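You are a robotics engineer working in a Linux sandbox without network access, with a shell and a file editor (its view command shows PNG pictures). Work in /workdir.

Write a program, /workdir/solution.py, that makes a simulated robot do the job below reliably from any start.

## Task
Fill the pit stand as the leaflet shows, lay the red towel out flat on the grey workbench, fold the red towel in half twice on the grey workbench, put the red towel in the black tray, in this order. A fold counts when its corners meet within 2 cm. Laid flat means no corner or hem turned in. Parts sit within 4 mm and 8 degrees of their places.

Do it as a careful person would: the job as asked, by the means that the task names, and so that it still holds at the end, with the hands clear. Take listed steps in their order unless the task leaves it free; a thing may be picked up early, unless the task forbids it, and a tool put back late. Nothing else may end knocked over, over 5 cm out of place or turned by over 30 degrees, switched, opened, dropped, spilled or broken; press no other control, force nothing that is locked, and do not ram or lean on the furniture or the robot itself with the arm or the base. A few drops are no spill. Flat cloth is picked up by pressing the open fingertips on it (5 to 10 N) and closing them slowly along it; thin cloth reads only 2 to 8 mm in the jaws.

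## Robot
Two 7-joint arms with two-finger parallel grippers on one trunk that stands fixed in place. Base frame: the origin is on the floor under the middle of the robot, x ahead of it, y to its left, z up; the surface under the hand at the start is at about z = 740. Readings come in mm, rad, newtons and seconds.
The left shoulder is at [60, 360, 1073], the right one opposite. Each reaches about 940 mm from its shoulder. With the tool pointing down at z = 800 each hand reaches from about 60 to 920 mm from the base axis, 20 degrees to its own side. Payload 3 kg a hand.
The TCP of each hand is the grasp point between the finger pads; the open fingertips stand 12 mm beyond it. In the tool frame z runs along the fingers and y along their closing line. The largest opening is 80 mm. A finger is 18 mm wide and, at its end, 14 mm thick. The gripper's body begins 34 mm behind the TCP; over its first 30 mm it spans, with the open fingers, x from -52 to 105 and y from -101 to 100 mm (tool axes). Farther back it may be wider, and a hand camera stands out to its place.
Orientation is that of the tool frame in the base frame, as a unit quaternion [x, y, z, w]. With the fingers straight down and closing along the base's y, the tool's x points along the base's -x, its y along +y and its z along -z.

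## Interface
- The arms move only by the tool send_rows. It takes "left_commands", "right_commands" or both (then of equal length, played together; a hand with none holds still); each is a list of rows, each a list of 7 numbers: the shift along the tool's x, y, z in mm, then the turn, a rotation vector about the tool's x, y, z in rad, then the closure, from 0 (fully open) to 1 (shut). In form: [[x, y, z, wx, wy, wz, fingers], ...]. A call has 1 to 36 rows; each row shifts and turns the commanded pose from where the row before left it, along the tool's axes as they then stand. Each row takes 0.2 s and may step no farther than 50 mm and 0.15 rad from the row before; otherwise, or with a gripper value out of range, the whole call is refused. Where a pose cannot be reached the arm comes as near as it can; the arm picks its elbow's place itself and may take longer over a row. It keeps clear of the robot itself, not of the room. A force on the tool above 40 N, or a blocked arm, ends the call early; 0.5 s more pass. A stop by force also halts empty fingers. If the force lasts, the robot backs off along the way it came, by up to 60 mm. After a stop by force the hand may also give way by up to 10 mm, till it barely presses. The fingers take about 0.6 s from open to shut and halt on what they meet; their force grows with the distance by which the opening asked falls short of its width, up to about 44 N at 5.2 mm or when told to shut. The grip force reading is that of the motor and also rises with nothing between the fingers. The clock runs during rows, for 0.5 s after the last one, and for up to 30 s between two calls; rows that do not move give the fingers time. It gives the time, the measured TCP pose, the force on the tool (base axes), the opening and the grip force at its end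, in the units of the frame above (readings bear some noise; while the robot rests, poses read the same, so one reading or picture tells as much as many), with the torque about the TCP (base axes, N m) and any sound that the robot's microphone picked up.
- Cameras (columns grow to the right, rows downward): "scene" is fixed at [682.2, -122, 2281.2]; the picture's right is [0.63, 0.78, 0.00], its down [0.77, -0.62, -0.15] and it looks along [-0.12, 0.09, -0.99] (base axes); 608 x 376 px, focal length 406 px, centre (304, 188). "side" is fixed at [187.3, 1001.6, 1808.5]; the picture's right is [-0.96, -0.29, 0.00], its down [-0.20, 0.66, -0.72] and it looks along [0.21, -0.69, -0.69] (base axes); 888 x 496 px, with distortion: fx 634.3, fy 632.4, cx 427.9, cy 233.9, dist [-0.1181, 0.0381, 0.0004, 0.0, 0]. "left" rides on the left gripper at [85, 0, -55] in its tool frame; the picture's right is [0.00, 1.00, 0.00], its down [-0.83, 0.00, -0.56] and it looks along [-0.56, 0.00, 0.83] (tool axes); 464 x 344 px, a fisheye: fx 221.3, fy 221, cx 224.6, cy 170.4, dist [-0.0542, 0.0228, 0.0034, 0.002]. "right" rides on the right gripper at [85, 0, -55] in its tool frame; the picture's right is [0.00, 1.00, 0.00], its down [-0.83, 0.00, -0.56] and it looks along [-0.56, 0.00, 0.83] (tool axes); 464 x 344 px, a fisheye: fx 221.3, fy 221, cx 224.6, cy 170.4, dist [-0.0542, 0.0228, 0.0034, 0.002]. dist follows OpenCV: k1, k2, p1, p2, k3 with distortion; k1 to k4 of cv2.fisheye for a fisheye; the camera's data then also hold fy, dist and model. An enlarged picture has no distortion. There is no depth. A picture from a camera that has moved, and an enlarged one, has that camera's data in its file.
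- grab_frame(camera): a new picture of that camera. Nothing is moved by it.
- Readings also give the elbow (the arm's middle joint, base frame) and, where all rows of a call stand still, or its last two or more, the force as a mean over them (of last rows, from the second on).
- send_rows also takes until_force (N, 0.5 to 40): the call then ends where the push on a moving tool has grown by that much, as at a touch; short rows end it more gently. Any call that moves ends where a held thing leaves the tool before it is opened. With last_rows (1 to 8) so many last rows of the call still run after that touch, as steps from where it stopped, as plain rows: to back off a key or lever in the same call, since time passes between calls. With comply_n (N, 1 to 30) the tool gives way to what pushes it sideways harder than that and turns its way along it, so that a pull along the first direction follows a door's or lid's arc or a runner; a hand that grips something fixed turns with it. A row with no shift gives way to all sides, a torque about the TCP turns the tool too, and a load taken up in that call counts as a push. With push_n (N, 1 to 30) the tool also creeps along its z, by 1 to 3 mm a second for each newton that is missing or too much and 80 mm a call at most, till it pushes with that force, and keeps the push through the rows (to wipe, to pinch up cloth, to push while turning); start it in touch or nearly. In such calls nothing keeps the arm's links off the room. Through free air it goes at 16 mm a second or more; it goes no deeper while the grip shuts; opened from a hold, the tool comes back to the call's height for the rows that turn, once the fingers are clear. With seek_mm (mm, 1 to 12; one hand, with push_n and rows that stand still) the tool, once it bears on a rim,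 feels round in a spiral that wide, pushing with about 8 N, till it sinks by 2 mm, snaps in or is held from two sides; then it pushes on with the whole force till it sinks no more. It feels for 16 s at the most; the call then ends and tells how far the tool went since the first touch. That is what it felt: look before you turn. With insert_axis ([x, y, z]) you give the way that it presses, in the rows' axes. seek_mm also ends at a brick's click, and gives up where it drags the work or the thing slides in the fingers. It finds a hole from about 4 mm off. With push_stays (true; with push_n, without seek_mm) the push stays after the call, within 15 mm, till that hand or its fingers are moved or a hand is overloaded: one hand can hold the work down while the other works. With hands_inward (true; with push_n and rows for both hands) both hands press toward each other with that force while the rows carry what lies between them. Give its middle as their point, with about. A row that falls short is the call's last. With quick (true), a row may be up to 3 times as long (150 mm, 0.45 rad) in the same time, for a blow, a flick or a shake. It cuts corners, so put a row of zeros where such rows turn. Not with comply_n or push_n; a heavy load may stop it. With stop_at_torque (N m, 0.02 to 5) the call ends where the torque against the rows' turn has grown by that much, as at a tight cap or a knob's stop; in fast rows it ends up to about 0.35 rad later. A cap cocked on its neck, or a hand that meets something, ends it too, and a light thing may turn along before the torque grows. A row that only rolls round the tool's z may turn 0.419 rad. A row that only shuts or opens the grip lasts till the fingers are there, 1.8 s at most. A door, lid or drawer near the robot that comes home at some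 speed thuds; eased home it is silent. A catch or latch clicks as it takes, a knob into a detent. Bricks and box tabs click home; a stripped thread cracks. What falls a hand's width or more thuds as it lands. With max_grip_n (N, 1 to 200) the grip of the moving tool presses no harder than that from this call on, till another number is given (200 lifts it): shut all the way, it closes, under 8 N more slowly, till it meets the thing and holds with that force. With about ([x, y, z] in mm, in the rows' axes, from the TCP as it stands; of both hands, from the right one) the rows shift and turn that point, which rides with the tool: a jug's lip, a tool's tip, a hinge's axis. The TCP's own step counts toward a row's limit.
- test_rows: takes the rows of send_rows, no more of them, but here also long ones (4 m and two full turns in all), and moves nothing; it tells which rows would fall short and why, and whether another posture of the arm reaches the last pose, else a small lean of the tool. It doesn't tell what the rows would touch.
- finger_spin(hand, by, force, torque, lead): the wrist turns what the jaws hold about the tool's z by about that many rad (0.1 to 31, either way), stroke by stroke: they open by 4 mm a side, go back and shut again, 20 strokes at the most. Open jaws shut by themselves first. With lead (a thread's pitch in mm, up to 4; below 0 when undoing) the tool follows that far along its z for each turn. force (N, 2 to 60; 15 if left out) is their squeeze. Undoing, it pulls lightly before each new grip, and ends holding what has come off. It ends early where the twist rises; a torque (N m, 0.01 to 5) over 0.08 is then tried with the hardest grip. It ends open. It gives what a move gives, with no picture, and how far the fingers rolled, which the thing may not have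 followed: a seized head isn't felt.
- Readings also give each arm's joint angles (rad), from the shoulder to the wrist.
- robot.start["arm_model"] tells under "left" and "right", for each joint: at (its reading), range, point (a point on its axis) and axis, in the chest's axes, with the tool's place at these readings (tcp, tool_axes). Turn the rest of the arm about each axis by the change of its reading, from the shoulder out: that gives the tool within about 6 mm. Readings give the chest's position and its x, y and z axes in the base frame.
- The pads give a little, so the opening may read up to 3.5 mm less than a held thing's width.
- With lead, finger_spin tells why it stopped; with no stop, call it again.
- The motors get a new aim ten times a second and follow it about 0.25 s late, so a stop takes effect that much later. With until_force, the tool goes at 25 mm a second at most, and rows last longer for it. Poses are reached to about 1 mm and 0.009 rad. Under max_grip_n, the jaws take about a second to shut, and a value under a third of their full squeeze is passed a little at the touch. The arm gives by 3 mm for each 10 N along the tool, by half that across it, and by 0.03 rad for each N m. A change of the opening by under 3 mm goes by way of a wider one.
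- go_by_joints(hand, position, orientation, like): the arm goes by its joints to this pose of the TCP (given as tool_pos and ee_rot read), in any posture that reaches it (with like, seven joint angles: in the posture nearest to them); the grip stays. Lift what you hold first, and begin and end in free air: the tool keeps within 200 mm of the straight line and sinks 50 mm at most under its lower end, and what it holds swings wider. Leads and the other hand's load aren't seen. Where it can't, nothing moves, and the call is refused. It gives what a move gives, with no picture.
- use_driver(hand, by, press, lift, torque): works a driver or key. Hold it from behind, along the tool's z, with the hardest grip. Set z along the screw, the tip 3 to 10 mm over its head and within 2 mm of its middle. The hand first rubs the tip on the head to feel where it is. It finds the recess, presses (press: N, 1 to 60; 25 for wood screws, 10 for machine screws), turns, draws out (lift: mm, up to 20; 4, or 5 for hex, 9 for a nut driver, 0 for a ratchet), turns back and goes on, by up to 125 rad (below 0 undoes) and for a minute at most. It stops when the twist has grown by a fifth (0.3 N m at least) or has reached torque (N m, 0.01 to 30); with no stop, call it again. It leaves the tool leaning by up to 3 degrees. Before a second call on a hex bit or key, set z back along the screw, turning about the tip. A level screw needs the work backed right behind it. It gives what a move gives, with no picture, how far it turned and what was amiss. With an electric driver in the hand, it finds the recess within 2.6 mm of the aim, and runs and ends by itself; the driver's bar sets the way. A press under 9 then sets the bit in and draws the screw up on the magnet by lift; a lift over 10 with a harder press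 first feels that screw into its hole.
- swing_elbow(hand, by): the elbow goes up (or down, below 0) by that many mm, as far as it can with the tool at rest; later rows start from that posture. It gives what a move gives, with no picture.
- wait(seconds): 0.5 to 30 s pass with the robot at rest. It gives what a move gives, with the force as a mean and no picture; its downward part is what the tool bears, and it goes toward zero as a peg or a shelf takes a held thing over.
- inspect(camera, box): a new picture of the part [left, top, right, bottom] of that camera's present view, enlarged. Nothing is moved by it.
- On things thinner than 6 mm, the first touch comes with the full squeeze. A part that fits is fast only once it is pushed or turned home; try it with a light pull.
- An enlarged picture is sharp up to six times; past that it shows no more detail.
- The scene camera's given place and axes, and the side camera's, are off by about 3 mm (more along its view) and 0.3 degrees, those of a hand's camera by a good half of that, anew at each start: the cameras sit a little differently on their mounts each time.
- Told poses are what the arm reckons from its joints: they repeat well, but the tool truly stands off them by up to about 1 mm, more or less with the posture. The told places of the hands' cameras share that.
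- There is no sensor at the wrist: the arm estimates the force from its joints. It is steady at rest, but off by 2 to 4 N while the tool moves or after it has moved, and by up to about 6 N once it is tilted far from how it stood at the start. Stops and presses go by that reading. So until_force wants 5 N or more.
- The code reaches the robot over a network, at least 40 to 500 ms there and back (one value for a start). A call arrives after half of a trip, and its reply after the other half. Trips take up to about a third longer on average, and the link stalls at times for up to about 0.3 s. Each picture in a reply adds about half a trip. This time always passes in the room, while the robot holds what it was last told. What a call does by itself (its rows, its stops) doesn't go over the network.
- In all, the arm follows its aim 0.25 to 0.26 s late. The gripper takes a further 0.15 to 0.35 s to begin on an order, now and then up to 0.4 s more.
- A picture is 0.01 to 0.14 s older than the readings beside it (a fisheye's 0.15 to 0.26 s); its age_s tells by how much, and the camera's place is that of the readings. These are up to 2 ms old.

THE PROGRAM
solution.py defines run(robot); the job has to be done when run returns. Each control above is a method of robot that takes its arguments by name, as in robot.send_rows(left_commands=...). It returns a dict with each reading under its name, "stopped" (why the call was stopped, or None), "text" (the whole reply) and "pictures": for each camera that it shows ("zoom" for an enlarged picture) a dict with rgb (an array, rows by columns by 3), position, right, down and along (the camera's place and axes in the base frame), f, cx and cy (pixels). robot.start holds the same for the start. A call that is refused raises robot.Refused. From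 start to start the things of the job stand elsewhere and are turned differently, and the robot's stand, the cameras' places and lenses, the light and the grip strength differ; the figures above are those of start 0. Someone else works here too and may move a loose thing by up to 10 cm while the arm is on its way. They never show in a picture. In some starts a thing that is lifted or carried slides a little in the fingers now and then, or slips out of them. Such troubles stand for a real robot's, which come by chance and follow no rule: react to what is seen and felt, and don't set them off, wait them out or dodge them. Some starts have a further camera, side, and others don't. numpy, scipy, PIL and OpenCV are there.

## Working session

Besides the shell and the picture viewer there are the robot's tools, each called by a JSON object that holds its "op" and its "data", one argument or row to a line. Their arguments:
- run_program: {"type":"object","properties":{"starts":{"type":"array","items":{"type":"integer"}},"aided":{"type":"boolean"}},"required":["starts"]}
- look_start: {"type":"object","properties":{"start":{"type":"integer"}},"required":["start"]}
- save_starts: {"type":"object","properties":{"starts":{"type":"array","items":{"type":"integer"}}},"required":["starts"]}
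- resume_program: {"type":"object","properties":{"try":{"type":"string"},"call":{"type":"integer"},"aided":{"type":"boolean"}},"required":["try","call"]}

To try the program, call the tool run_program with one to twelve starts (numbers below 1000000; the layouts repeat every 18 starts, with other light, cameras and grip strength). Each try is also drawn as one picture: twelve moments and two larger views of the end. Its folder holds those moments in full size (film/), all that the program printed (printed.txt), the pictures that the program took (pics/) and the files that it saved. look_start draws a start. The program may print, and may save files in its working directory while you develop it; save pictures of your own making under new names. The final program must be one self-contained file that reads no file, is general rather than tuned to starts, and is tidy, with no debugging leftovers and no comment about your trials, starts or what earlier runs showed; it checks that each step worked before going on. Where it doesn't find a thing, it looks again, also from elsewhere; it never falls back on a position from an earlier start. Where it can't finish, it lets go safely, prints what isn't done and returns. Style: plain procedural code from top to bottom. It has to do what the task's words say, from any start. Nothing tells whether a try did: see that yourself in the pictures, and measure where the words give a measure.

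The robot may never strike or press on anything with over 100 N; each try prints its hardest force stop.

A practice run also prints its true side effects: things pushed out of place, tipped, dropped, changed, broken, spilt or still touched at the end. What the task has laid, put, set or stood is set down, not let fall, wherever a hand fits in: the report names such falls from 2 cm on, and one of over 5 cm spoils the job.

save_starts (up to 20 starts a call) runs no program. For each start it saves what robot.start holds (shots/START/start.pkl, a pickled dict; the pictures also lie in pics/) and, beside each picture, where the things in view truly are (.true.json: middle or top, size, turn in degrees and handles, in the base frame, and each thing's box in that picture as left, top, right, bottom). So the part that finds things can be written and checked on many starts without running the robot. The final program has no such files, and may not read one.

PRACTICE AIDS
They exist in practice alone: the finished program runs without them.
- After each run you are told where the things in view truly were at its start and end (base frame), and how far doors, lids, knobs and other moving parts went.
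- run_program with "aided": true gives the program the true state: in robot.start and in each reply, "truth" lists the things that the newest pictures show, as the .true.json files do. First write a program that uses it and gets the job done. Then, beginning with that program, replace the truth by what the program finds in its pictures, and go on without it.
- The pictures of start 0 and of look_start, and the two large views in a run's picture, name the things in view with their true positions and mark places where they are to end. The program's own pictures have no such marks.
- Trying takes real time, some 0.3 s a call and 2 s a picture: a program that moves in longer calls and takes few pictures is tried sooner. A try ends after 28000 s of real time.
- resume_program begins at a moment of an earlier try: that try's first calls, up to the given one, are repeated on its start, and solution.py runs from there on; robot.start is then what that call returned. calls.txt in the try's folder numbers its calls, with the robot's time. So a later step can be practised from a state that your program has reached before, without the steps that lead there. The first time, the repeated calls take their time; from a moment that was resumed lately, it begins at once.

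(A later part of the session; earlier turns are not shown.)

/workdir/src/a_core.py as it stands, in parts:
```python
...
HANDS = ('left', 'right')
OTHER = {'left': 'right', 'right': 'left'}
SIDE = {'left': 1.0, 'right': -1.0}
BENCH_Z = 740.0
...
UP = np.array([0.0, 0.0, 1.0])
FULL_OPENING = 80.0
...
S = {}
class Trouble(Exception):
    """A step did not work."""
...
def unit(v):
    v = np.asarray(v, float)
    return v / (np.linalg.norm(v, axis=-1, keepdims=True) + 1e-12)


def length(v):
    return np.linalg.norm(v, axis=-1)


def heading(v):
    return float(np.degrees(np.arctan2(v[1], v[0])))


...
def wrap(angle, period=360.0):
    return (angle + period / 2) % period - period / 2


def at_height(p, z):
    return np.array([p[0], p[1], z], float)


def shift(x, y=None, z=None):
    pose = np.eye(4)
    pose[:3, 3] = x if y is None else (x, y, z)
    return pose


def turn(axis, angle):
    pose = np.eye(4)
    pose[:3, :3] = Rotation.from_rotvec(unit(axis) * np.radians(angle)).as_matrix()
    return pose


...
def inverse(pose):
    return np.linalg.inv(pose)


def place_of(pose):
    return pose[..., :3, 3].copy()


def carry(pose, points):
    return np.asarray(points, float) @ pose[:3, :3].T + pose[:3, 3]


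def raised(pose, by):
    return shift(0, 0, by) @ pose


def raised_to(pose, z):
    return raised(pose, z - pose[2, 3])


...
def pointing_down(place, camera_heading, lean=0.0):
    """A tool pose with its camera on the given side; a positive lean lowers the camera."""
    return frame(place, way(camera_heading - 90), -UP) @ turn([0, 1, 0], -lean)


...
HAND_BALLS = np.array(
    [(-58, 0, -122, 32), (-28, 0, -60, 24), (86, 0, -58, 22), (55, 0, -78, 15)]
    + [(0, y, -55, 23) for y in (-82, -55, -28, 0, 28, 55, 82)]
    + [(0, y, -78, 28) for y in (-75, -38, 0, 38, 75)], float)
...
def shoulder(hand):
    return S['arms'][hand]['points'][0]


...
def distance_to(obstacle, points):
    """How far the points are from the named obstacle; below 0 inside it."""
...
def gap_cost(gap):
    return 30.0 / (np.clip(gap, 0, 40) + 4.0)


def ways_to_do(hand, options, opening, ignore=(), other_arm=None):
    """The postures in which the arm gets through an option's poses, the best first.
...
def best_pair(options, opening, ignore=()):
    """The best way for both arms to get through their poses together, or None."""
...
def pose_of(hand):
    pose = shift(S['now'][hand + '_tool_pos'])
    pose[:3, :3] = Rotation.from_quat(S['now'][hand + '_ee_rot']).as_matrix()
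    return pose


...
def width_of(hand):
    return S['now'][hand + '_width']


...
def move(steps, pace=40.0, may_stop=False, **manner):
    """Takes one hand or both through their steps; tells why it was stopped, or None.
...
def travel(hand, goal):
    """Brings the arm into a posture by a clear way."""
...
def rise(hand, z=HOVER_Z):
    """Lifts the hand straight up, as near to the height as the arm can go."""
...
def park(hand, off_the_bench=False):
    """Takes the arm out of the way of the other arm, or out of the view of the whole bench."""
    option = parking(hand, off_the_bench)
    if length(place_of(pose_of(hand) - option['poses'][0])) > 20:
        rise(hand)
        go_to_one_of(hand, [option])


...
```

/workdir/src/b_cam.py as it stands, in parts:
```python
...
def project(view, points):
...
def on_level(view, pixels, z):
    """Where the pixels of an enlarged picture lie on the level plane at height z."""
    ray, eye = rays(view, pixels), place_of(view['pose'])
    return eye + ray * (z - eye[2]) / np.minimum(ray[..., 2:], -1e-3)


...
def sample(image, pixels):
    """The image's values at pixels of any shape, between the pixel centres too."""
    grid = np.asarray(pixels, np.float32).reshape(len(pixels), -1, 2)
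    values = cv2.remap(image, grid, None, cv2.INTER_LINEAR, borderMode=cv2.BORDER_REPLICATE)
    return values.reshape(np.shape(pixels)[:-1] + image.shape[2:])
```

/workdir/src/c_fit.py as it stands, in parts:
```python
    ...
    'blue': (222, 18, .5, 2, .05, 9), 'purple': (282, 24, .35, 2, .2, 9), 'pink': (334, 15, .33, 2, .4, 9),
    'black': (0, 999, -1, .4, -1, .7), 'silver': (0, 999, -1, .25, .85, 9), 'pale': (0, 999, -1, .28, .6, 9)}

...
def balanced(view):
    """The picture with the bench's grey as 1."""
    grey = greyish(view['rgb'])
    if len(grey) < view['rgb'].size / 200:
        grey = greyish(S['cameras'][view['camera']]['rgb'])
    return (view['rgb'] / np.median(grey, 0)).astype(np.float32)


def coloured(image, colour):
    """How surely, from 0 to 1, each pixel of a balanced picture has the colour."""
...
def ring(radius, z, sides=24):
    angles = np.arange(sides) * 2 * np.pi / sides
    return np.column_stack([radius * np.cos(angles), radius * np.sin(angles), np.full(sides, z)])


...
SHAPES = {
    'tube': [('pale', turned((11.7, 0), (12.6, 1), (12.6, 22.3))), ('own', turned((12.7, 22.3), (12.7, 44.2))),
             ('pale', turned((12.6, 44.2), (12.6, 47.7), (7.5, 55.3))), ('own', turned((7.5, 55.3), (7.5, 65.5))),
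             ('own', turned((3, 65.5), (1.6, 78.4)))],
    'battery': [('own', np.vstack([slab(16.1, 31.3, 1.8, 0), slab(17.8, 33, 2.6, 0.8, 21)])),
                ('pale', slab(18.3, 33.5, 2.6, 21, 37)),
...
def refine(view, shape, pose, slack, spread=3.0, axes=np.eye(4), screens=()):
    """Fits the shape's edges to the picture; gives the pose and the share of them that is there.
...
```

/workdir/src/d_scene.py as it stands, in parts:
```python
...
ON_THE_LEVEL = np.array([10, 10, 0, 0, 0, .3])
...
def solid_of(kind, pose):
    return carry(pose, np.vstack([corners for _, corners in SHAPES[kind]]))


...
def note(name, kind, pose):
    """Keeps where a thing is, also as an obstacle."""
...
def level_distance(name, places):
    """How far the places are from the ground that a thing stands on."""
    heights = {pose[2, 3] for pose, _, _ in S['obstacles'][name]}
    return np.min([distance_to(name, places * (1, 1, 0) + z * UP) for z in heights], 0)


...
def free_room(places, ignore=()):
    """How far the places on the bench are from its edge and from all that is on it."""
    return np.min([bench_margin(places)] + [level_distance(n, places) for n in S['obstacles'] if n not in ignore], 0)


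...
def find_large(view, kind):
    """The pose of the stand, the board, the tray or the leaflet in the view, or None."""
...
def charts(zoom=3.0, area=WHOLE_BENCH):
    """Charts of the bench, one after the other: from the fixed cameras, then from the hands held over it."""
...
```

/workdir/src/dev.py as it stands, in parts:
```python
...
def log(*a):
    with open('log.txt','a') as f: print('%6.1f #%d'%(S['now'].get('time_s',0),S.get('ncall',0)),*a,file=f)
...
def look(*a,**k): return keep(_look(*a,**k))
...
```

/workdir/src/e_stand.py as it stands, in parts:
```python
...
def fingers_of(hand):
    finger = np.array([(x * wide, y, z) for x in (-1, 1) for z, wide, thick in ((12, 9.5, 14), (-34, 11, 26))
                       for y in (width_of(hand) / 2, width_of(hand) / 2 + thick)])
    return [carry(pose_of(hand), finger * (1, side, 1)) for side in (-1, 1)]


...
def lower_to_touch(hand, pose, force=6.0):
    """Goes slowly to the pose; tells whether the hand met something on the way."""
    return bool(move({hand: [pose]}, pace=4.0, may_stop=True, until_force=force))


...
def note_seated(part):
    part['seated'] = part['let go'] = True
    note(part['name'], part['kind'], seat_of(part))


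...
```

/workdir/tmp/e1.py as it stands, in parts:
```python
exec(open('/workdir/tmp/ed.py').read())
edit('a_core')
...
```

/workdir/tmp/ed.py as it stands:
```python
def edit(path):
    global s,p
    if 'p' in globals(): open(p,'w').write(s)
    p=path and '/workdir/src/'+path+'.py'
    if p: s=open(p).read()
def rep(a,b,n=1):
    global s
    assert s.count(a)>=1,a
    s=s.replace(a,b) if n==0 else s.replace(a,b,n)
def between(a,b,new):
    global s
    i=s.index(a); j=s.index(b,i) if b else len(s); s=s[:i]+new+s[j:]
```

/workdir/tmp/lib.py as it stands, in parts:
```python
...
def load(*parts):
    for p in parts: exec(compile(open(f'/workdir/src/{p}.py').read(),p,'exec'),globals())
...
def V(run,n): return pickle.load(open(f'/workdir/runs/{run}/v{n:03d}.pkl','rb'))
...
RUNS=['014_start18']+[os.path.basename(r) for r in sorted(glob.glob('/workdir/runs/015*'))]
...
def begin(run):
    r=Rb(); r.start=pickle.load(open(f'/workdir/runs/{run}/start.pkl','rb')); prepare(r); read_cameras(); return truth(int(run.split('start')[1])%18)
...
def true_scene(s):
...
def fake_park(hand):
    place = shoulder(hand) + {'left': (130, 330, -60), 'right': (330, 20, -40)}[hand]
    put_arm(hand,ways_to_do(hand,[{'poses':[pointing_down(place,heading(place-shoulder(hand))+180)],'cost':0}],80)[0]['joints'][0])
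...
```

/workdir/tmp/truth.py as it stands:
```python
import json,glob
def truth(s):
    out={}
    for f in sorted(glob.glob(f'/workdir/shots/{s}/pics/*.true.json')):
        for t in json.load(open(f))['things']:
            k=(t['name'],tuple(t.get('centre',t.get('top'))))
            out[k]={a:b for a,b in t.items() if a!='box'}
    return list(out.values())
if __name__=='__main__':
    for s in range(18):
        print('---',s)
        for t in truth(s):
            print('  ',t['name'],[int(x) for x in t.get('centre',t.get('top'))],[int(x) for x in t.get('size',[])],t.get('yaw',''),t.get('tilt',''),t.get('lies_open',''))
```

View /workdir/tmp/a.png

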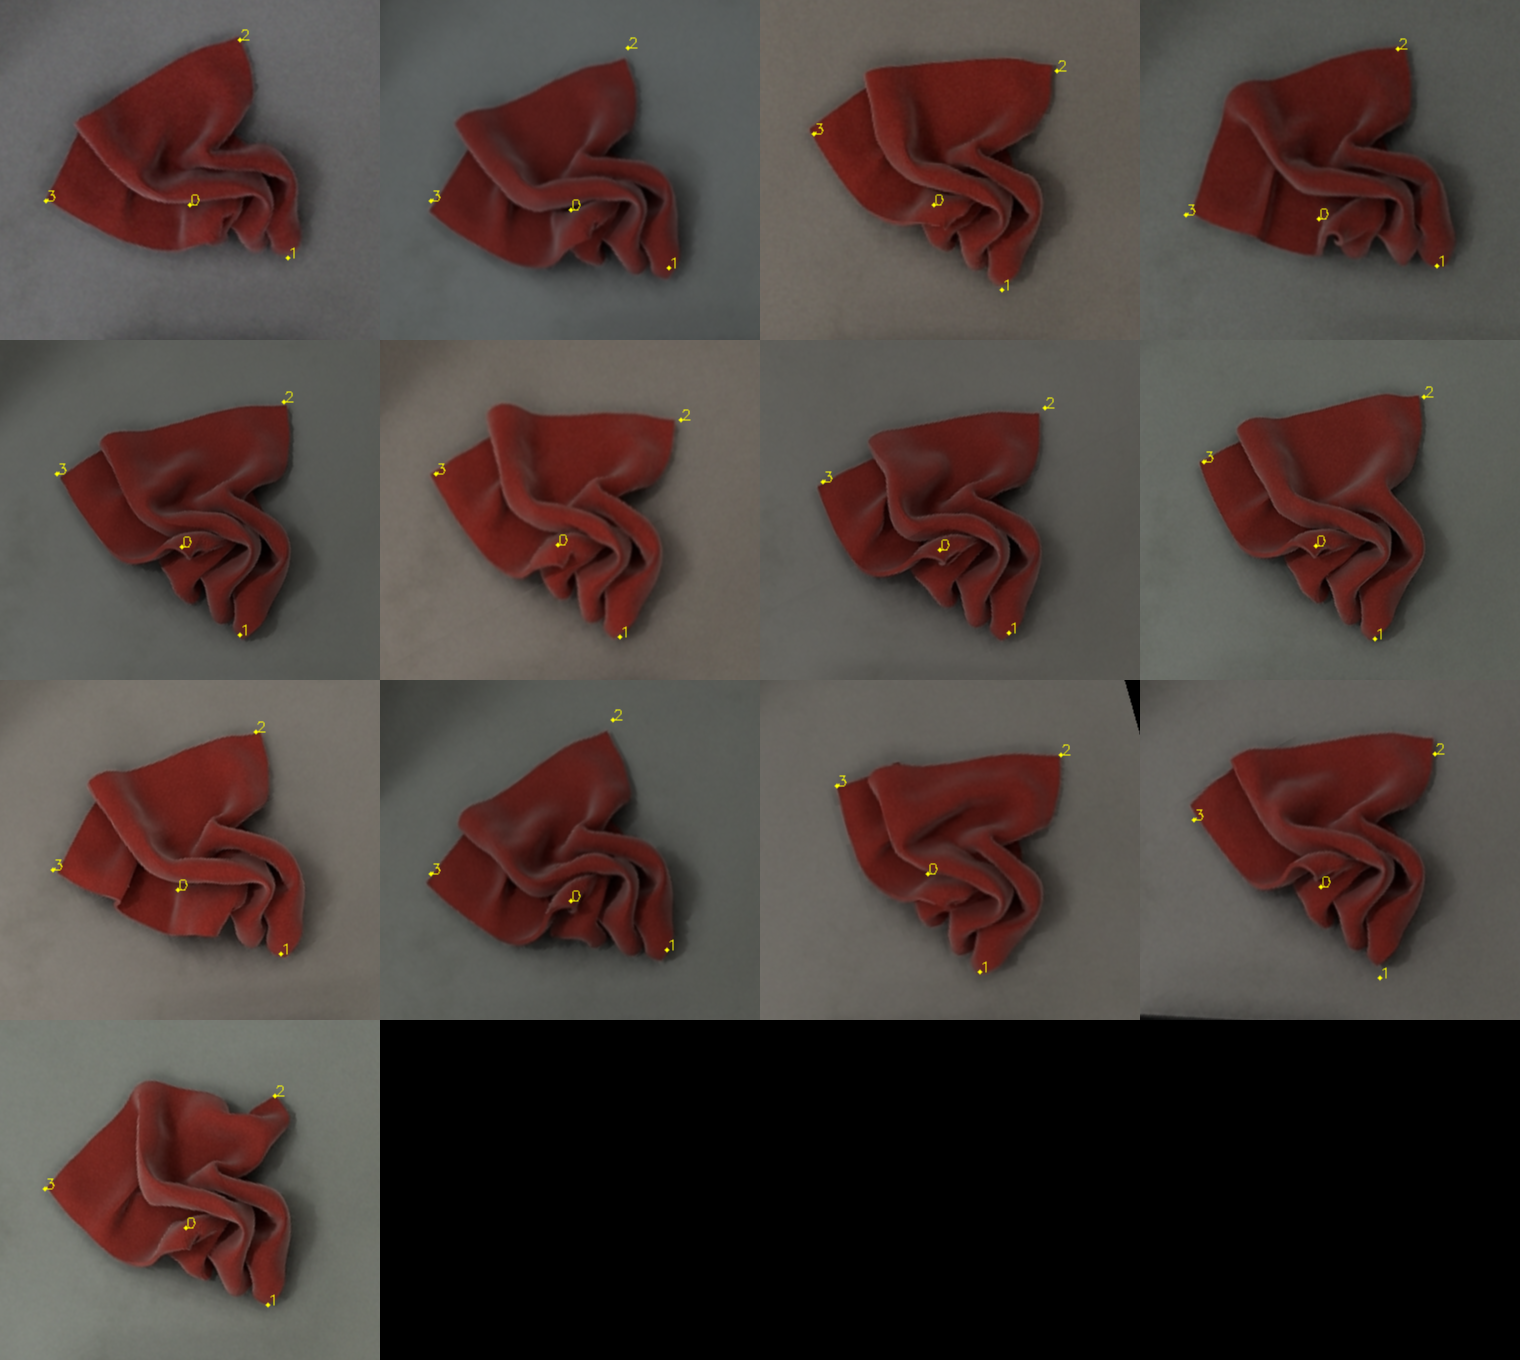

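```bash
cd /workdir && cat > src/f_cloth.py <<'EOF'
# ---------------------------------------------------------------- seeing the towel

TOWEL_SIZE = np.array([294.0, 312.0])
CLOTH_Z = BENCH_Z + 5.0


def towel_rim(view):
    """The outline of the largest red patch, anticlockwise with a point each mm; None if there is none."""
    mask = ndimage.binary_opening(coloured(cv2.GaussianBlur(balanced(view), (0, 0), 0.8), 'towel') > 0.5)
    contours, _ = cv2.findContours(mask.astype(np.uint8), cv2.RETR_EXTERNAL, cv2.CHAIN_APPROX_NONE)
    if max(map(cv2.contourArea, contours), default=0) < 3000:
        return None
    rim = on_level(view, max(contours, key=cv2.contourArea)[:, 0], CLOTH_Z)
    rim = ndimage.gaussian_filter1d(rim, 1.0, axis=0, mode='wrap')
    run = np.cumsum(length(rim - np.roll(rim, 1, 0)))
    return np.column_stack([np.interp(np.arange(run[-1]), run, c, period=run[-1]) for c in rim.T])


def bend(rim, near, far):
    """By how much the outline turns left at each point, between its stretches so far before and behind it."""
    before, behind = np.roll(rim, near, 0) - np.roll(rim, far, 0), np.roll(rim, -far, 0) - np.roll(rim, -near, 0)
    return np.degrees(np.arctan2(np.cross(before, behind)[:, 2], (before * behind).sum(1)))


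def corners_of(view, rim):
    """The outline's corners: place, directions of the two hems, and the doubt that it is a true corner lying flat."""
    turning, image = bend(rim, 0, 12), cv2.GaussianBlur(balanced(view), (0, 0), 1.5)
    corners = []
    for i in np.flatnonzero((turning == ndimage.maximum_filter1d(turning, 31, mode='wrap')) & (turning > 35)):
        around = np.roll(rim, -i, 0)
        hems = unit([around[28] - around[4], around[-28] - around[-4]])
        patch = sample(image, project(view, rim[i] + np.array(list(itertools.product(range(5, 32, 4), repeat=2))) @ hems))
        doubt = (abs(bend(rim, 3, 14)[i] - 90) / 20 + abs(bend(rim, 14, 36)[i] - 90) / 25
                 + max(70 - bend(rim, 0, 6)[i], 0) / 12 + 20 * (patch[:, 1] / (patch[:, 0] + 0.01)).std())
        corners.append({'place': rim[i], 'hems': hems, 'doubt': doubt})
    return corners


EOF
python3 - <<'EOF'
exec(open('/workdir/tmp/ed.py').read())
edit('c_fit'); rep("'pale': (0, 999, -1, .28, .6, 9)}","'pale': (0, 999, -1, .28, .6, 9),\n    'towel': (0, 15, .38, 2, 0, 9)}"); edit(None)
EOF
cat > tmp/t1.py <<'EOF'
exec(open('/workdir/tmp/lib.py').read()); load('f_cloth')
for r in RUNS:
    T=begin(r); v=V(r,9); t=[t for t in T if t['name']=='red towel'][0]; oc=np.array(t['own_corners'])
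    rim=towel_rim(v); o=''
    for c in sorted(corners_of(v,rim),key=lambda c:c['doubt'])[:5]:
        d=length((oc-c['place'])[:,:2]); o+=' %s:%.1f'%(d.argmin() if d.min()<20 else '-',c['doubt'])
    print(r,o,'%.0f'%length(oc[2]-oc[3]),'%.0f %.0f'%(length(oc[2]-oc[1]),length(oc[3]-oc[1])))
EOF
python3 tmp/t1.py
```

```text
014_start18  2:0.5 3:1.8 -:6.8 1:7.7 -:9.5 251 223 249
015_start19  2:1.2 3:1.4 -:3.5 1:6.4 -:7.2 249 223 246
015_start20  2:0.9 3:1.7 1:4.1 -:6.3 -:9.1 250 225 244
015_start21  2:1.2 3:1.3 1:5.4 -:6.1 -:6.3 268 220 255
015_start22  3:1.2 2:1.3 1:4.1 -:7.4 -:7.8 237 236 243
015_start23  3:1.2 2:1.5 -:5.0 -:5.3 1:5.3 251 224 245
015_start24  2:1.0 3:1.6 -:3.1 1:3.2 -:4.6 233 227 238
015_start27  2:1.4 3:1.4 1:3.3 -:6.6 -:8.3 228 246 245
015_start28  3:0.8 2:1.2 -:3.5 -:4.0 1:7.1 245 222 242
015_start30  3:1.0 2:1.7 1:3.3 -:8.1 -:8.6 238 235 247
015_start32  3:1.4 2:1.8 1:4.6 -:7.4 -:9.0 225 231 233
015_start33  2:1.2 3:2.2 1:4.3 -:5.1 -:8.3 250 230 243
015_start34  3:1.7 2:3.4 1:4.5 -:6.3 -:7.4 247 209 250
```

```bash
cd /workdir && cat >> src/f_cloth.py <<'EOF'
def see_towel():
    """Finds the towel, with both arms out of the way: its outline, its corners and the rectangle round it."""
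    for hand in HANDS:
        rise(hand)
    park('left')
    park('right', off_the_bench=True)
    middle = place_of(S['poses']['bench'])[:2].astype(int)
    for view in charts(area=(middle - (450, 640), middle + (380, 300))):
        rim = towel_rim(view)
        if rim is not None and sample(ndimage.minimum_filter(view['rgb'].max(2), 9), project(view, rim)).min() > 0:
            break
    else:
        raise Trouble('the towel is not seen')
    tray = find_large(view, 'tray')
    if tray is not None:
        note('tray', 'tray', tray)
    centre, size, angle = cv2.minAreaRect(rim[:, :2].astype(np.float32))
    quarters = round(angle / 90)
    return {'rim': rim, 'corners': corners_of(view, rim), 'size': np.roll(size, quarters),
            'pose': shift(at_height(centre, CLOTH_Z)) @ turn(UP, angle - 90 * quarters)}


def rectangle(pose, size):
    """The corners of a rectangle: near left, near right, far right, far left."""
    return carry(pose, np.array([(-1, 1, 0), (-1, -1, 0), (1, -1, 0), (1, 1, 0)]) * (*size, 0) / 2)


def quadrangle(towel):
    """The outline's points that lie farthest toward each corner of its rectangle."""
    outward = rectangle(towel['pose'], (1, 1)) - place_of(towel['pose'])
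    return towel['rim'][np.argmax(towel['rim'] @ outward.T, 0)]


def shortfall(towel):
    """How far the outline stays, at most, inside its rectangle."""
    return (towel['size'] / 2 - np.abs(carry(inverse(towel['pose']), towel['rim'])[:, :2])).min(1).max()


def look_at_corner(hand, place):
    """How far from the given place the hand's camera sees that corner of the towel."""
    view = look(hand, carry(shift(place), ring(min(pose_of(hand)[2, 3] - BENCH_Z + 15, 75), 0)))
    rim = towel_rim(view)
    offsets = [] if rim is None else [corner['place'] - place for corner in corners_of(view, rim)]
    log('corner', hand, offsets and min(offsets, key=length))
    if min(map(length, offsets), default=np.inf) > 24:
        raise Trouble('the towel is no longer where it was')
    return min(offsets, key=length)


EOF
cat > src/g_towel.py <<'EOF'
# ---------------------------------------------------------------- handling the towel

INSET = 16.0
PINCH_OPENING = 44.0
PINCH_HOVER = 110.0


def strokes(path, hems):
    """The ways for a hand to take its fingertips along a path, with a hem that runs so between them."""
    path = [path[0] + PINCH_HOVER * UP, *path]
    hems = np.broadcast_to(hems, (len(path) - 1, 3))[[0, *range(len(path) - 1)]]
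    return [{'poses': [pointing_down(place, heading(hem) + end, lean) @ shift(0, 0, -12) for place, hem in zip(path, hems)],
             'cost': abs(lean) / 8, 'lean': (end, lean)} for end in (0, 180) for lean in (0, -10, 10, -20, 20)]


def plan_strokes(options):
    """The best way for one hand, or for both, to make one of its strokes; None if there is none."""
    if len(options) == 2:
        return best_pair(options, PINCH_OPENING)
    (hand, choices), = options.items()
    ways = ways_to_do(hand, choices, PINCH_OPENING, (), S['parked'][OTHER[hand]])
    return {hand: ways[0], 'cost': ways[0]['cost']} if ways else None


def check_pinch(hands):
    if min(map(width_of, hands)) < 1.0:
        raise Trouble('the towel is not between the fingers')


def pinch(plan, corners, layers=1):
    """Pinches the towel where the planned strokes begin, going by a corner that each hand sees there.

    Tells how far each corner was from where it was thought to be.
    """
    for hand in sorted(corners, reverse=True):
        travel(hand, plan[hand]['joints'][0])
    move({hand: [FULL_OPENING] for hand in corners})
    offsets = {hand: look_at_corner(hand, corner) for hand, corner in corners.items()}
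    tools = {hand: shift(offsets[hand]) @ raised(plan[hand]['poses'][1], 4 + 6 * layers) for hand in corners}
    move({hand: [raised(tool, 20), tool] for hand, tool in tools.items()}, pace=20.0)
    for hand, corner in corners.items():
        look_at_corner(hand, corner + offsets[hand])
    for force in (7.0, 9.0, 10.0):
        move({hand: 6 * [PINCH_OPENING] + 4 * [0.0] for hand in tools}, push_n=force)
        log('pinched', [(h, pose_of(h)[2, 3], width_of(h)) for h in tools])
        tools = {hand: tool for hand, tool in tools.items() if width_of(hand) < 1.0}
        if not tools:
            break
        move({hand: [tool, PINCH_OPENING] for hand, tool in tools.items()})
    if tools:
        raise Trouble('the fingers do not catch the towel')
    return offsets


def release(outward):
    """Opens the fingers gently and draws them out from under the hem, each hand in its direction."""
    move({hand: [width_of(hand) + wider for wider in (6, 13, 20)] for hand in outward})
    move({hand: [shift(15 * direction + up * UP) @ pose_of(hand) for up in (12, 80)] for hand, direction in outward.items()},
         pace=15.0)


# ---------------------------------------------------------------- laying the towel flat

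def arc(begin, end, count=12):
    """The way of a hem that is folded over."""
    part = np.linspace(0, 1, count + 1)[:, None]
    return (begin + (end - begin) * (1 - np.cos(np.pi * part)) / 2
            + 0.41 * length(end - begin) * np.sin(np.pi * part) * UP)


def first_fold_strokes(corners, count=12):
    """The strokes that take the near corners of the flat towel onto its far ones."""
    options = {}
    for hand, (near, far, beside, across) in (('left', corners[[0, 3, 1, 2]]), ('right', corners[[1, 2, 0, 3]])):
        onward = INSET * unit(far - near)
        path = arc(near + onward + INSET * unit(beside - near), far - onward + INSET * unit(across - far) + 7 * UP, count)
        options[hand] = strokes(path, beside - near)
    return options


def choose_sheet():
    """Where the towel is to be laid flat, and how far to the right the tray has to go for that."""
    middle = place_of(S['poses']['bench'])
    sheets = [shift(at_height(middle + (x, y, 0), CLOTH_Z)) @ turn(UP, angle)
              for x in range(-280, -130, 15) for y in range(-260, 0, 10) for angle in (0, -10, 10, -20, 20)]
    corners = rectangle(np.eye(4), TOWEL_SIZE)
    edge = np.linspace(corners, np.roll(corners, 1, 0), 12).reshape(-1, 3)
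    edges = np.array([carry(sheet, edge) for sheet in sheets])
    room = free_room(edges, ['tray'])
    asides = np.arange(0, 200, 10)
    tray_room = np.array([level_distance('tray', edges + (0, aside, 0)).min(1) for aside in asides])
    enough = tray_room > np.where(asides, 30, 16)[:, None]
    aside = np.where(enough.any(0), asides[enough.argmax(0)], 999)
    balls = np.vstack([carry(pointing_down(0.9 * corner + 12 * UP, heading(corner * (0, -1, 0))), HAND_BALLS[:, :3])
                       for corner in corners])
    balls = np.array([carry(sheet, balls) for sheet in sheets])
    hand_room = np.min([(distance_to(name, balls) - np.tile(HAND_BALLS[:, 3], 4)).min(1)
                        for name in S['obstacles'] if name != 'tray'], 0)
    cramped = np.min([length((edges - shoulder(hand))[..., :2]).min(1) for hand in HANDS], 0)
    cost = (3 * gap_cost(room.min(1) - 6) + 3 * gap_cost(hand_room) + 3 * (aside > 0) + aside / 60
            + np.maximum(330 - cramped, 0) / 15 + [abs(heading(sheet[:3, 0])) / 15 for sheet in sheets])
    for _ in range(12):
        best = cost.argmin()
        plan = plan_strokes(first_fold_strokes(rectangle(sheets[best], TOWEL_SIZE), 2))
        log('sheet', place_of(sheets[best]) - middle, round(heading(sheets[best][:3, 0])), 'aside', aside[best], 'room %.0f hand %.0f cramped %.0f cost %.1f' % (room[best].min(), hand_room[best], cramped[best], cost[best]), plan and (round(plan['cost']), plan['left']['lean'], plan['right']['lean']))
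        if plan:
            return sheets[best], aside[best]
        cost += 5 * (length(edges - edges[best]).max(1) < 25)
    raise Trouble('there is no room to lay the towel flat')


EOF
cat > tmp/t2.py <<'EOF'
exec(open('/workdir/tmp/lib.py').read()); load('f_cloth','g_towel'); log=print
def filled(s):
    T=true_scene(s)
    for p in S['parts']: note_seated(p)
    fake_park('left'); fake_park('right'); return T
if __name__=='__main__':
  for s in range(18):
    filled(s); t0=time.time(); print(s,end=' ')
    try: choose_sheet()
    except Trouble as e: print(e)
  print(time.time()-t0)
EOF
OMP_NUM_THREADS=1 python3 tmp/t2.py
```

```text
0 sheet [-190.  -50.    5.] 0 aside 0 room 24 hand 36 cramped 354 cost 6.3 (7, (0, -10), (180, 0))
1 sheet [-205.  -80.    5.] 0 aside 0 room 54 hand 50 cramped 364 cost 4.1 (4, (180, 0), (0, 0))
2 sheet [-205.  -80.    5.] 0 aside 0 room 54 hand 50 cramped 394 cost 4.1 (4, (180, 0), (180, 0))
3 sheet [-190.  -80.    5.] 0 aside 0 room 54 hand 37 cramped 335 cost 4.3 (5, (180, 0), (180, 0))
4 sheet [-205.  -70.    5.] 0 aside 0 room 44 hand 42 cramped 332 cost 4.2 (6, (180, -10), (180, 0))
5 sheet [-190.  -70.    5.] 0 aside 70 room 44 hand 34 cramped 324 cost 9.1 None
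sheet [-175. -100.    5.] 10 aside 110 room 51 hand 45 cramped 340 cost 9.6 None
sheet [-175. -130.    5.] 10 aside 140 room 63 hand 43 cramped 330 cost 10.1 None
sheet [-190.  -80.    5.] 10 aside 90 room 31 hand 55 cramped 333 cost 10.3 None
sheet [-160.  -80.    5.] 10 aside 90 room 32 hand 34 cramped 361 cost 10.6 None
sheet [-190. -100.    5.] 0 aside 100 room 73 hand 32 cramped 309 cost 10.7 None
sheet [-175. -160.    5.] 10 aside 170 room 63 hand 41 cramped 323 cost 11.1 None
sheet [-175. -110.    5.] 20 aside 150 room 43 hand 75 cramped 361 cost 11.1 None
sheet [-145. -110.    5.] 20 aside 150 room 43 hand 50 cramped 389 cost 11.1 None
sheet [-160. -130.    5.] 20 aside 170 room 59 hand 61 cramped 368 cost 11.3 None
sheet [-220.  -70.    5.] 0 aside 80 room 43 hand 27 cramped 299 cost 11.5 None
sheet [-175.  -50.    5.] 0 aside 60 room 24 hand 23 cramped 347 cost 11.5 (12, (0, -10), (180, -10))
6 sheet [-190.  -70.    5.] 0 aside 50 room 44 hand 37 cramped 324 cost 8.6 None
sheet [-175. -100.    5.] 10 aside 110 room 51 hand 48 cramped 340 cost 9.6 None
sheet [-175.  -90.    5.] 0 aside 70 room 64 hand 24 cramped 327 cost 9.7 None
sheet [-175. -130.    5.] 10 aside 140 room 63 hand 48 cramped 330 cost 10.1 None
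sheet [-205.  -50.    5.] 0 aside 40 room 24 hand 50 cramped 323 cost 10.3 (8, (180, 0), (180, -10))
7 sheet [-205.  -80.    5.] 0 aside 150 room 54 hand 40 cramped 329 cost 9.7 None
sheet [-190. -100.    5.] 0 aside 170 room 73 hand 37 cramped 337 cost 10.1 None
sheet [-175.  -70.    5.] 0 aside 130 room 44 hand 24 cramped 360 cost 10.5 None
sheet [-190. -100.    5.] 10 aside 190 room 48 hand 61 cramped 360 cost 10.9 None
sheet [-205. -120.    5.] 0 aside 190 room 58 hand 50 cramped 317 cost 11.1 None
sheet [-160. -100.    5.] 10 aside 190 room 51 hand 35 cramped 389 cost 11.2 None
sheet [-175. -120.    5.] 0 aside 180 room 83 hand 24 cramped 346 cost 11.3 None
sheet [-220. -100.    5.] 0 aside 170 room 43 hand 57 cramped 308 cost 11.5 None
sheet [-220.  -60.    5.] 0 aside 130 room 34 hand 25 cramped 322 cost 11.6 None
sheet [-205.  -80.    5.] 10 aside 170 room 31 hand 65 cramped 350 cost 11.7 None
sheet [-175.  -80.    5.] 10 aside 170 room 31 hand 48 cramped 379 cost 11.7 None
sheet [-205.  -70.    5.] -10 aside 140 room 33 hand 32 cramped 321 cost 12.0 None
there is no room to lay the towel flat
8 sheet [-205.  -70.    5.] 0 aside 90 room 44 hand 50 cramped 403 cost 8.7 None
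sheet [-220.  -90.    5.] 0 aside 110 room 43 hand 63 cramped 399 cost 9.1 None
sheet [-190.  -90.    5.] 0 aside 110 room 64 hand 37 cramped 425 cost 9.1 None
sheet [-205. -110.    5.] 0 aside 130 room 58 hand 50 cramped 403 cost 9.3 None
sheet [-220. -130.    5.] 0 aside 150 room 43 hand 63 cramped 380 cost 9.7 None
sheet [-190. -130.    5.] 0 aside 150 room 73 hand 37 cramped 408 cost 9.7 None
sheet [-235.  -60.    5.] 0 aside 80 room 28 hand 76 cramped 371 cost 9.8 None
sheet [-175.  -70.    5.] 0 aside 90 room 44 hand 24 cramped 430 cost 9.9 None
sheet [-190. -100.    5.] 10 aside 130 room 48 hand 61 cramped 424 cost 9.9 None
sheet [-205. -150.    5.] 0 aside 170 room 58 hand 50 cramped 386 cost 9.9 None
sheet [-160. -100.    5.] 10 aside 130 room 51 hand 35 cramped 449 cost 10.2 None
sheet [-175. -120.    5.] 10 aside 150 room 63 hand 48 cramped 444 cost 10.3 None
there is no room to lay the towel flat
9 sheet [-175.  -70.    5.] 0 aside 70 room 44 hand 24 cramped 336 cost 9.5 None
sheet [-175. -100.    5.] 10 aside 120 room 51 hand 48 cramped 340 cost 9.8 None
sheet [-190.  -90.    5.] 0 aside 90 room 64 hand 33 cramped 313 cost 10.1 None
sheet [-175. -130.    5.] 10 aside 150 room 63 hand 48 cramped 330 cost 10.3 None
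sheet [-190.  -80.    5.] 10 aside 100 room 31 hand 44 cramped 334 cost 10.5 None
sheet [-160.  -80.    5.] 10 aside 100 room 32 hand 35 cramped 361 cost 10.7 None
sheet [-160. -150.    5.] 10 aside 170 room 78 hand 35 cramped 340 cost 10.9 None
sheet [-175. -110.    5.] 0 aside 110 room 83 hand 24 cramped 318 cost 10.9 None
sheet [-175. -110.    5.] 20 aside 150 room 43 hand 77 cramped 361 cost 11.1 None
sheet [-145. -110.    5.] 20 aside 150 room 43 hand 51 cramped 389 cost 11.1 None
sheet [-145. -100.    5.] 10 aside 120 room 55 hand 22 cramped 368 cost 11.2 None
sheet [-160. -130.    5.] 20 aside 170 room 59 hand 64 cramped 368 cost 11.3 None
there is no room to lay the towel flat
10 sheet [-190. -120.    5.] 0 aside 60 room 55 hand 33 cramped 324 cost 8.9 None
sheet [-190. -120.    5.] 10 aside 70 room 48 hand 38 cramped 338 cost 9.0 None
sheet [-160. -100.    5.] 10 aside 60 room 51 hand 34 cramped 369 cost 9.1 None
sheet [-175. -140.    5.] 10 aside 100 room 63 hand 48 cramped 343 cost 9.4 None
sheet [-175. -140.    5.] 0 aside 80 room 75 hand 24 cramped 327 cost 9.8 None
sheet [-175. -170.    5.] 10 aside 130 room 63 hand 48 cramped 333 cost 9.9 None
sheet [-175. -110.    5.] 20 aside 90 room 43 hand 55 cramped 374 cost 10.1 None
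sheet [-145. -110.    5.] 20 aside 90 room 43 hand 51 cramped 394 cost 10.1 None
sheet [-160. -130.    5.] 20 aside 110 room 59 hand 64 cramped 385 cost 10.3 None
sheet [-205. -140.    5.] 0 aside 80 room 58 hand 38 cramped 300 cost 10.5 None
sheet [-145. -120.    5.] 10 aside 80 room 60 hand 22 cramped 379 cost 10.5 None
sheet [-160. -190.    5.] 10 aside 150 room 78 hand 35 cramped 342 cost 10.5 None
there is no room to lay the towel flat
11 sheet [-205.  -60.    5.] 0 aside 0 room 34 hand 50 cramped 336 cost 4.9 (5, (180, 0), (180, 0))
12 sheet [-205.  -80.    5.] 0 aside 100 room 54 hand 41 cramped 394 cost 8.8 None
sheet [-205. -110.    5.] 0 aside 130 room 58 hand 50 cramped 382 cost 9.3 None
sheet [-220.  -60.    5.] 0 aside 90 room 34 hand 39 cramped 389 cost 9.4 None
sheet [-205. -140.    5.] 0 aside 160 room 58 hand 50 cramped 373 cost 9.8 None
sheet [-175.  -70.    5.] 0 aside 90 room 44 hand 24 cramped 425 cost 9.9 None
sheet [-190. -100.    5.] 10 aside 130 room 48 hand 61 cramped 420 cost 9.9 None
sheet [-235.  -80.    5.] 0 aside 100 room 28 hand 59 cramped 367 cost 10.2 None
sheet [-205. -170.    5.] 0 aside 190 room 58 hand 50 cramped 366 cost 10.3 None
sheet [-175. -100.    5.] 0 aside 120 room 74 hand 24 cramped 414 cost 10.3 None
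sheet [-160. -100.    5.] 10 aside 140 room 51 hand 35 cramped 449 cost 10.4 None
sheet [-190. -130.    5.] 10 aside 160 room 48 hand 61 cramped 413 cost 10.4 None
sheet [-205.  -80.    5.] 10 aside 110 room 31 hand 74 cramped 412 cost 10.7 None
there is no room to lay the towel flat
13 sheet [-190.  -70.    5.] 0 aside 0 room 44 hand 28 cramped 300 cost 7.0 (7, (180, -10), (180, -10))
14 sheet [-205.  -80.    5.] 0 aside 0 room 54 hand 28 cramped 323 cost 5.4 (7, (0, 0), (180, 0))
15 sheet [-160. -120.    5.] 20 aside 190 room 51 hand 46 cramped 338 cost 11.6 None
sheet [-175. -130.    5.] 10 aside 180 room 53 hand 32 cramped 311 cost 12.4 None
sheet [-145. -100.    5.] 20 aside 170 room 30 hand 34 cramped 359 cost 12.7 None
sheet [-160. -110.    5.] 10 aside 160 room 35 hand 21 cramped 329 cost 12.7 None
sheet [-175. -100.    5.] 20 aside 170 room 33 hand 30 cramped 330 cost 12.7 None
sheet [-190. -120.    5.] 20 aside 190 room 29 hand 47 cramped 310 cost 14.3 None
sheet [-205. -150.    5.] 0 aside 180 room 55 hand 29 cramped 258 cost 15.5 None
sheet [-205. -130.    5.] 10 aside 190 room 33 hand 29 cramped 281 cost 15.7 None
sheet [-190. -130.    5.] 0 aside 160 room 35 hand 19 cramped 273 cost 16.1 None
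sheet [-190. -110.    5.] 10 aside 170 room 29 hand 17 cramped 300 cost 16.1 None
sheet [-160. -120.    5.] 20 aside 190 room 51 hand 46 cramped 338 cost 16.6 None
sheet [-175. -130.    5.] 10 aside 180 room 53 hand 32 cramped 311 cost 17.4 None
there is no room to lay the towel flat
16 sheet [-190.  -60.    5.] 0 aside 0 room 34 hand 52 cramped 350 cost 4.9 (5, (180, 0), (180, 0))
17 sheet [-160. -100.    5.] 10 aside 120 room 51 hand 35 cramped 331 cost 10.0 None
sheet [-160. -130.    5.] 10 aside 150 room 78 hand 35 cramped 326 cost 10.8 None
sheet [-160. -110.    5.] 20 aside 140 room 43 hand 64 cramped 341 cost 10.9 None
sheet [-145. -130.    5.] 20 aside 160 room 63 hand 51 cramped 348 cost 11.1 None
sheet [-175.  -80.    5.] 10 aside 100 room 31 hand 41 cramped 320 cost 11.2 None
sheet [-145.  -80.    5.] 10 aside 100 room 35 hand 22 cramped 349 cost 11.5 None
sheet [-145. -160.    5.] 20 aside 190 room 74 hand 51 cramped 338 cost 11.6 None
sheet [-160. -160.    5.] 10 aside 180 room 78 hand 35 cramped 321 cost 11.7 None
sheet [-190. -100.    5.] 10 aside 120 room 48 hand 61 cramped 301 cost 11.7 None
sheet [-175. -130.    5.] 20 aside 160 room 44 hand 77 cramped 320 cost 11.9 None
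sheet [-175.  -90.    5.] 0 aside 90 room 64 hand 24 cramped 293 cost 12.2 None
sheet [-190. -130.    5.] 10 aside 150 room 48 hand 61 cramped 296 cost 12.5 None
there is no room to lay the towel flat
3.4779763221740723
```

```bash
cd /workdir && cat > tmp/e1.py <<'EOF'
exec(open('/workdir/tmp/ed.py').read())
edit('g_towel')
rep("def plan_strokes(options):","def plan_strokes(options, ignore=()):")
rep("best_pair(options, PINCH_OPENING)","best_pair(options, PINCH_OPENING, ignore)")
rep("PINCH_OPENING, (), S['parked']","PINCH_OPENING, ignore, S['parked']")
rep("TOWEL_SIZE), 2))","TOWEL_SIZE), 2), ['tray'] if aside[best] else [])")
between('def strokes(','def plan_strokes(','''def strokes(path, hems, every=1, **notes):
    """The ways for a hand to take its fingertips along a path, with a hem that runs so between them.

    The planner gets the pose over the path's beginning, and every so many of its poses.
    """
    options = []
    for end, lean in itertools.product((0, 180), (0, -10, 10, -20, 20)):
        course = [pointing_down(place, heading(hem) + end, lean) @ shift(0, 0, -12)
                  for place, hem in zip(path, np.broadcast_to(hems, np.shape(path)))]
        options.append(dict(notes, course=course, poses=[raised(course[0], PINCH_HOVER), *course[::every]],
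                            cost=abs(lean) / 8, lean=(end, lean)))
    return options


''')
rep("def arc(begin, end, count=12):","def arc(begin, end):")
rep("np.linspace(0, 1, count + 1)","np.linspace(0, 1, 13)")
rep("def first_fold_strokes(corners, count=12):","def first_fold_strokes(corners):")
rep("+ 7 * UP, count)","+ 7 * UP)")
rep("strokes(path, beside - near)","strokes(path, beside - near, 6, onward=unit(onward))")
rep("TOWEL_SIZE), 2), [","TOWEL_SIZE)), [")
between('def release(','# ------','''def release(plan):
    """Opens the fingers gently and draws them out from under the hem."""
    hands = [hand for hand in HANDS if hand in plan]
    move({hand: [width_of(hand) + wider for wider in (6, 13, 20)] for hand in hands})
    move({hand: [shift(15 * plan[hand]['onward'] + up * UP) @ pose_of(hand) for up in (12, 80)] for hand in hands}, pace=15.0)


''')
s+='''def slide_tray(by):
    """Takes the tray by its rim and slides it; keeps how far it has been moved in all."""
    tray, options = S['poses']['tray'], []
    for quarter, half in enumerate((108.5, 103.5, 108.5, 103.5)):
        side = tray @ turn(UP, 90 * quarter)
        begin = carry(side, (half, 0, 14))
        options += [dict(o, cost=o['cost'] + 3 * abs(side[:3, 1] @ unit(by)))
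                    for o in strokes([begin, begin + by, begin + by + 80 * UP], side[:3, 1])]
    plan = plan_strokes({'right': options}, ['tray'])
    if not plan:
        raise Trouble('the tray cannot be slid')
    begin, end, clear = plan['right']['course']
    travel('right', plan['right']['joints'][0])
    move({'right': [36.0, raised(begin, 60)]})
    _, share = refine(look('right', solid_of('tray', tray)), SHAPES['tray'], tray, ON_THE_LEVEL, 5.0, screens=fingers_of('right'))
    log('tray share', share, place_of(_ - tray))
    move({'right': [raised(begin, 24)]}, pace=20.0)
    if lower_to_touch('right', begin, 8.0):
        raise Trouble('the hand met something at the rim of the tray')
    move({'right': [8.0, 0.0, 0.0, 0.0]}, may_stop=True)
    move({'right': [raised(end, 1)]}, pace=15.0, may_stop=True)
    move({'right': [20.0]}, may_stop=True)
    move({'right': [clear]}, pace=20.0)
    see_towel()
    S['tray moved'] = S['tray moved'] + place_of(S['poses']['tray'] - tray)
    log('tray moved', S['tray moved'])


def corner_pinch(corner, toward):
    """Where to pinch a corner, the hem that runs most nearly in that direction, and the way out across this hem."""
    hem, other = sorted(corner['hems'], key=lambda hem: -hem @ toward)
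    inward = unit(other - (other @ hem) * hem)
    return corner['place'] + INSET * (inward + hem * (1 + max(other @ hem, 0))), hem, -inward


def drag_closer(corner, trailing, sheet):
    """Pulls the towel by a corner till both hands reach that corner and the trailing one; False if no hand can."""
    target = carry(sheet, (30, 130, 0))
    for far in range(100, 400, 30):
        by = far * unit(target - corner['place'])
        goal = corner['place'] + by
        follows = goal + min(length(trailing['place'] - goal), 300) * unit(trailing['place'] - goal)
        if length(goal - target) < 30 or max(length((goal - shoulder('left'))[:2]), length((follows - shoulder('right'))[:2])) < 750:
            break
    options = []
    for toward in corner['hems']:
        begin, hem, outward = corner_pinch(corner, toward)
        options += strokes([begin, begin + 0.2 * by + 50 * UP, begin + 0.8 * by + 35 * UP, begin + by + 3 * UP], hem, onward=outward)
    plans = [plan for hand in HANDS for plan in [plan_strokes({hand: options})] if plan]
    if not plans:
        return False
    plan = min(plans, key=lambda plan: plan['cost'])
    hand = 'left' if 'left' in plan else 'right'
    log('drag', hand, by, plan[hand]['lean'])
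    pinch(plan, {hand: corner['place']})
    move({hand: plan[hand]['course'][1:]}, pace=25.0)
    release(plan)
    return True


def spreading_strokes(corners, sheet):
    """The strokes that lift the towel by two corners, let it hang and draw it down onto the bench toward the robot."""
    options, span = {}, length(corners['left']['place'] - corners['right']['place']) - 2 * INSET
    for hand in HANDS:
        begin, hem, _ = corner_pinch(corners[hand], corners[OTHER[hand]]['place'] - corners[hand]['place'])
        slack, taut = SIDE[hand] * min(span, 240) / 2, SIDE[hand] * (TOWEL_SIZE[1] / 2 - INSET - 1.5)
        path = [begin, begin + 170 * UP, *carry(sheet, [(159, slack, 325), (159, taut, 325), (159, taut, 303), (139, taut, 258),
                                                        (39, taut, 153), (-61, taut, 48), (-119, taut, 3)])]
        options[hand] = strokes(path, 2 * [hem] + 7 * [-SIDE[hand] * sheet[:3, 1]], 2, onward=-sheet[:3, 0])
    return options


def spread(plan, corners):
    pinch(plan, {hand: corners[hand]['place'] for hand in HANDS})
    courses = {hand: plan[hand]['course'] for hand in HANDS}
    move({hand: courses[hand][1:3] for hand in HANDS}, pace=30.0)
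    if move({hand: [courses[hand][3]] for hand in HANDS}, pace=5.0, may_stop=True, until_force=7.0):
        courses = {hand: shift(place_of(pose_of(hand) - courses[hand][3])) @ courses[hand] for hand in HANDS}
    check_pinch(HANDS)
    move({hand: [0.0, 0.0, 0.0, *courses[hand][4:]] for hand in HANDS}, pace=25.0)
    release(plan)


def lay_flat(towel):
    """One step toward a flat towel: makes room, pulls it within reach, or spreads it by two corners."""
    sheet, aside = choose_sheet()
    if aside:
        slide_tray(np.array([0, -aside, 0.0]))
        return
    pairs = [(left, right) for left, right in itertools.permutations(towel['corners'], 2) if left['place'][1] > right['place'][1]]

    def doubt(pair):
        span = length(pair[0]['place'] - pair[1]['place'])
        askew = abs(wrap(heading(pair[0]['place'] - pair[1]['place']) - 90))
        return (pair[0]['doubt'] + pair[1]['doubt'] + max(span - 335, 180 - span, 0) / 10 + askew / 90
                + S['spreads'] * S['chance'].random())

    pairs.sort(key=doubt)
    log('pairs', [(l['place'][:2], r['place'][:2], round(l['doubt'], 1), round(r['doubt'], 1)) for l, r in pairs[:2]])
    for left, right in pairs:
        corners = {'left': left, 'right': right}
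        plan = plan_strokes(spreading_strokes(corners, sheet))
        if plan:
            S['spreads'] += 1
            log('spread', plan['left']['lean'], plan['right']['lean'], plan['cost'])
            spread(plan, corners)
            return
        if drag_closer(left, right, sheet) or drag_closer(right, left, sheet):
            return
    raise Trouble('no hand can get at a corner of the towel')


# ---------------------------------------------------------------- folding the towel and putting it away

def follow(options, corners, layers):
    """Pinches so many layers, takes them along the best of the strokes and lets go."""
    plan = plan_strokes(options)
    if not plan:
        raise Trouble('the hands cannot get at the towel where it lies')
    log('follow', [(h, plan[h]['lean']) for h in corners], plan['cost'])
    offsets = pinch(plan, corners, layers)
    move({hand: shift(offsets[hand]) @ plan[hand]['course'][1:7] for hand in corners}, pace=25.0)
    peek('mid')
    move({hand: shift(offsets[hand]) @ plan[hand]['course'][7:] for hand in corners}, pace=25.0)
    peek('end')
    release(plan)


def fold_first(towel):
    corners = quadrangle(towel)
    follow(first_fold_strokes(corners), {'left': corners[0], 'right': corners[1]}, 1)


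def fold_second(towel):
    near_left, near_right, far_right, far_left = rectangle(towel['pose'], towel['size'])
    onward = unit(far_left - far_right)
    begin = far_right + PAR['f'] * (near_right - far_right) + INSET * onward
    end = far_left + PAR['f'] * (near_left - far_left) - INSET * onward + 16 * UP
    follow({'right': strokes(arc(begin, end), far_right - near_right, 6, onward=onward)}, {'right': quadrangle(towel)[2]}, 2)


def put_in_tray(towel):
    half, options = towel['size'][1] / 2, []
    lift = carry(towel['pose'], [(0, half - INSET, 0), (0, half - 30, 55), (0, 0, 120), (0, -half, 160), (0, -half, 215)]) + PAR['g'] * towel['pose'][:3, 0]
    for quarter in range(4):
        tray = raised_to(S['poses']['tray'], CLOTH_Z + 4) @ turn(UP, 90 * quarter)
        hem = tray[:3, 1] * np.sign(tray[:3, 1] @ towel['pose'][:3, 0])
        lay = carry(tray, [(half, 0, 215), (half, 0, 155), (half - 12, 0, 125), (20, 0, 80), (-20, 0, 45), (24 - half, 0, 10)]) + PAR['g'] * hem
        options += strokes([*lift, *lay], 5 * [towel['pose'][:3, 0]] + 6 * [hem], 2, onward=-tray[:3, 0])
    follow({'right': options}, {'right': quadrangle(towel)[3]}, 4)


'''
edit('f_cloth')
edit(None)
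EOF
python3 tmp/e1.py; OMP_NUM_THREADS=1 python3 tmp/t2.py | grep -v "aside 0 " | cut -c1-120 | head -20
```

```text
5 sheet [-190.  -70.    5.] 0 aside 70 room 44 hand 34 cramped 324 cost 9.1 (7, (0, -10), (180, 0))
6 sheet [-190.  -70.    5.] 0 aside 50 room 44 hand 37 cramped 324 cost 8.6 (5, (180, 0), (180, 0))
7 sheet [-205.  -80.    5.] 0 aside 150 room 54 hand 40 cramped 329 cost 9.7 (6, (180, 0), (180, 0))
8 sheet [-205.  -70.    5.] 0 aside 90 room 44 hand 50 cramped 403 cost 8.7 (3, (180, 0), (180, 0))
9 sheet [-175.  -70.    5.] 0 aside 70 room 44 hand 24 cramped 336 cost 9.5 (7, (0, -10), (180, 0))
10 sheet [-190. -120.    5.] 0 aside 60 room 55 hand 33 cramped 324 cost 8.9 (7, (0, -10), (180, 0))
12 sheet [-205.  -80.    5.] 0 aside 100 room 54 hand 41 cramped 394 cost 8.8 (5, (180, -10), (180, 0))
15 sheet [-160. -120.    5.] 20 aside 190 room 51 hand 46 cramped 338 cost 11.6 (5, (180, 0), (0, 0))
17 sheet [-160. -100.    5.] 10 aside 120 room 51 hand 35 cramped 331 cost 10.0 (5, (180, 0), (0, 0))
1.1259129047393799
```

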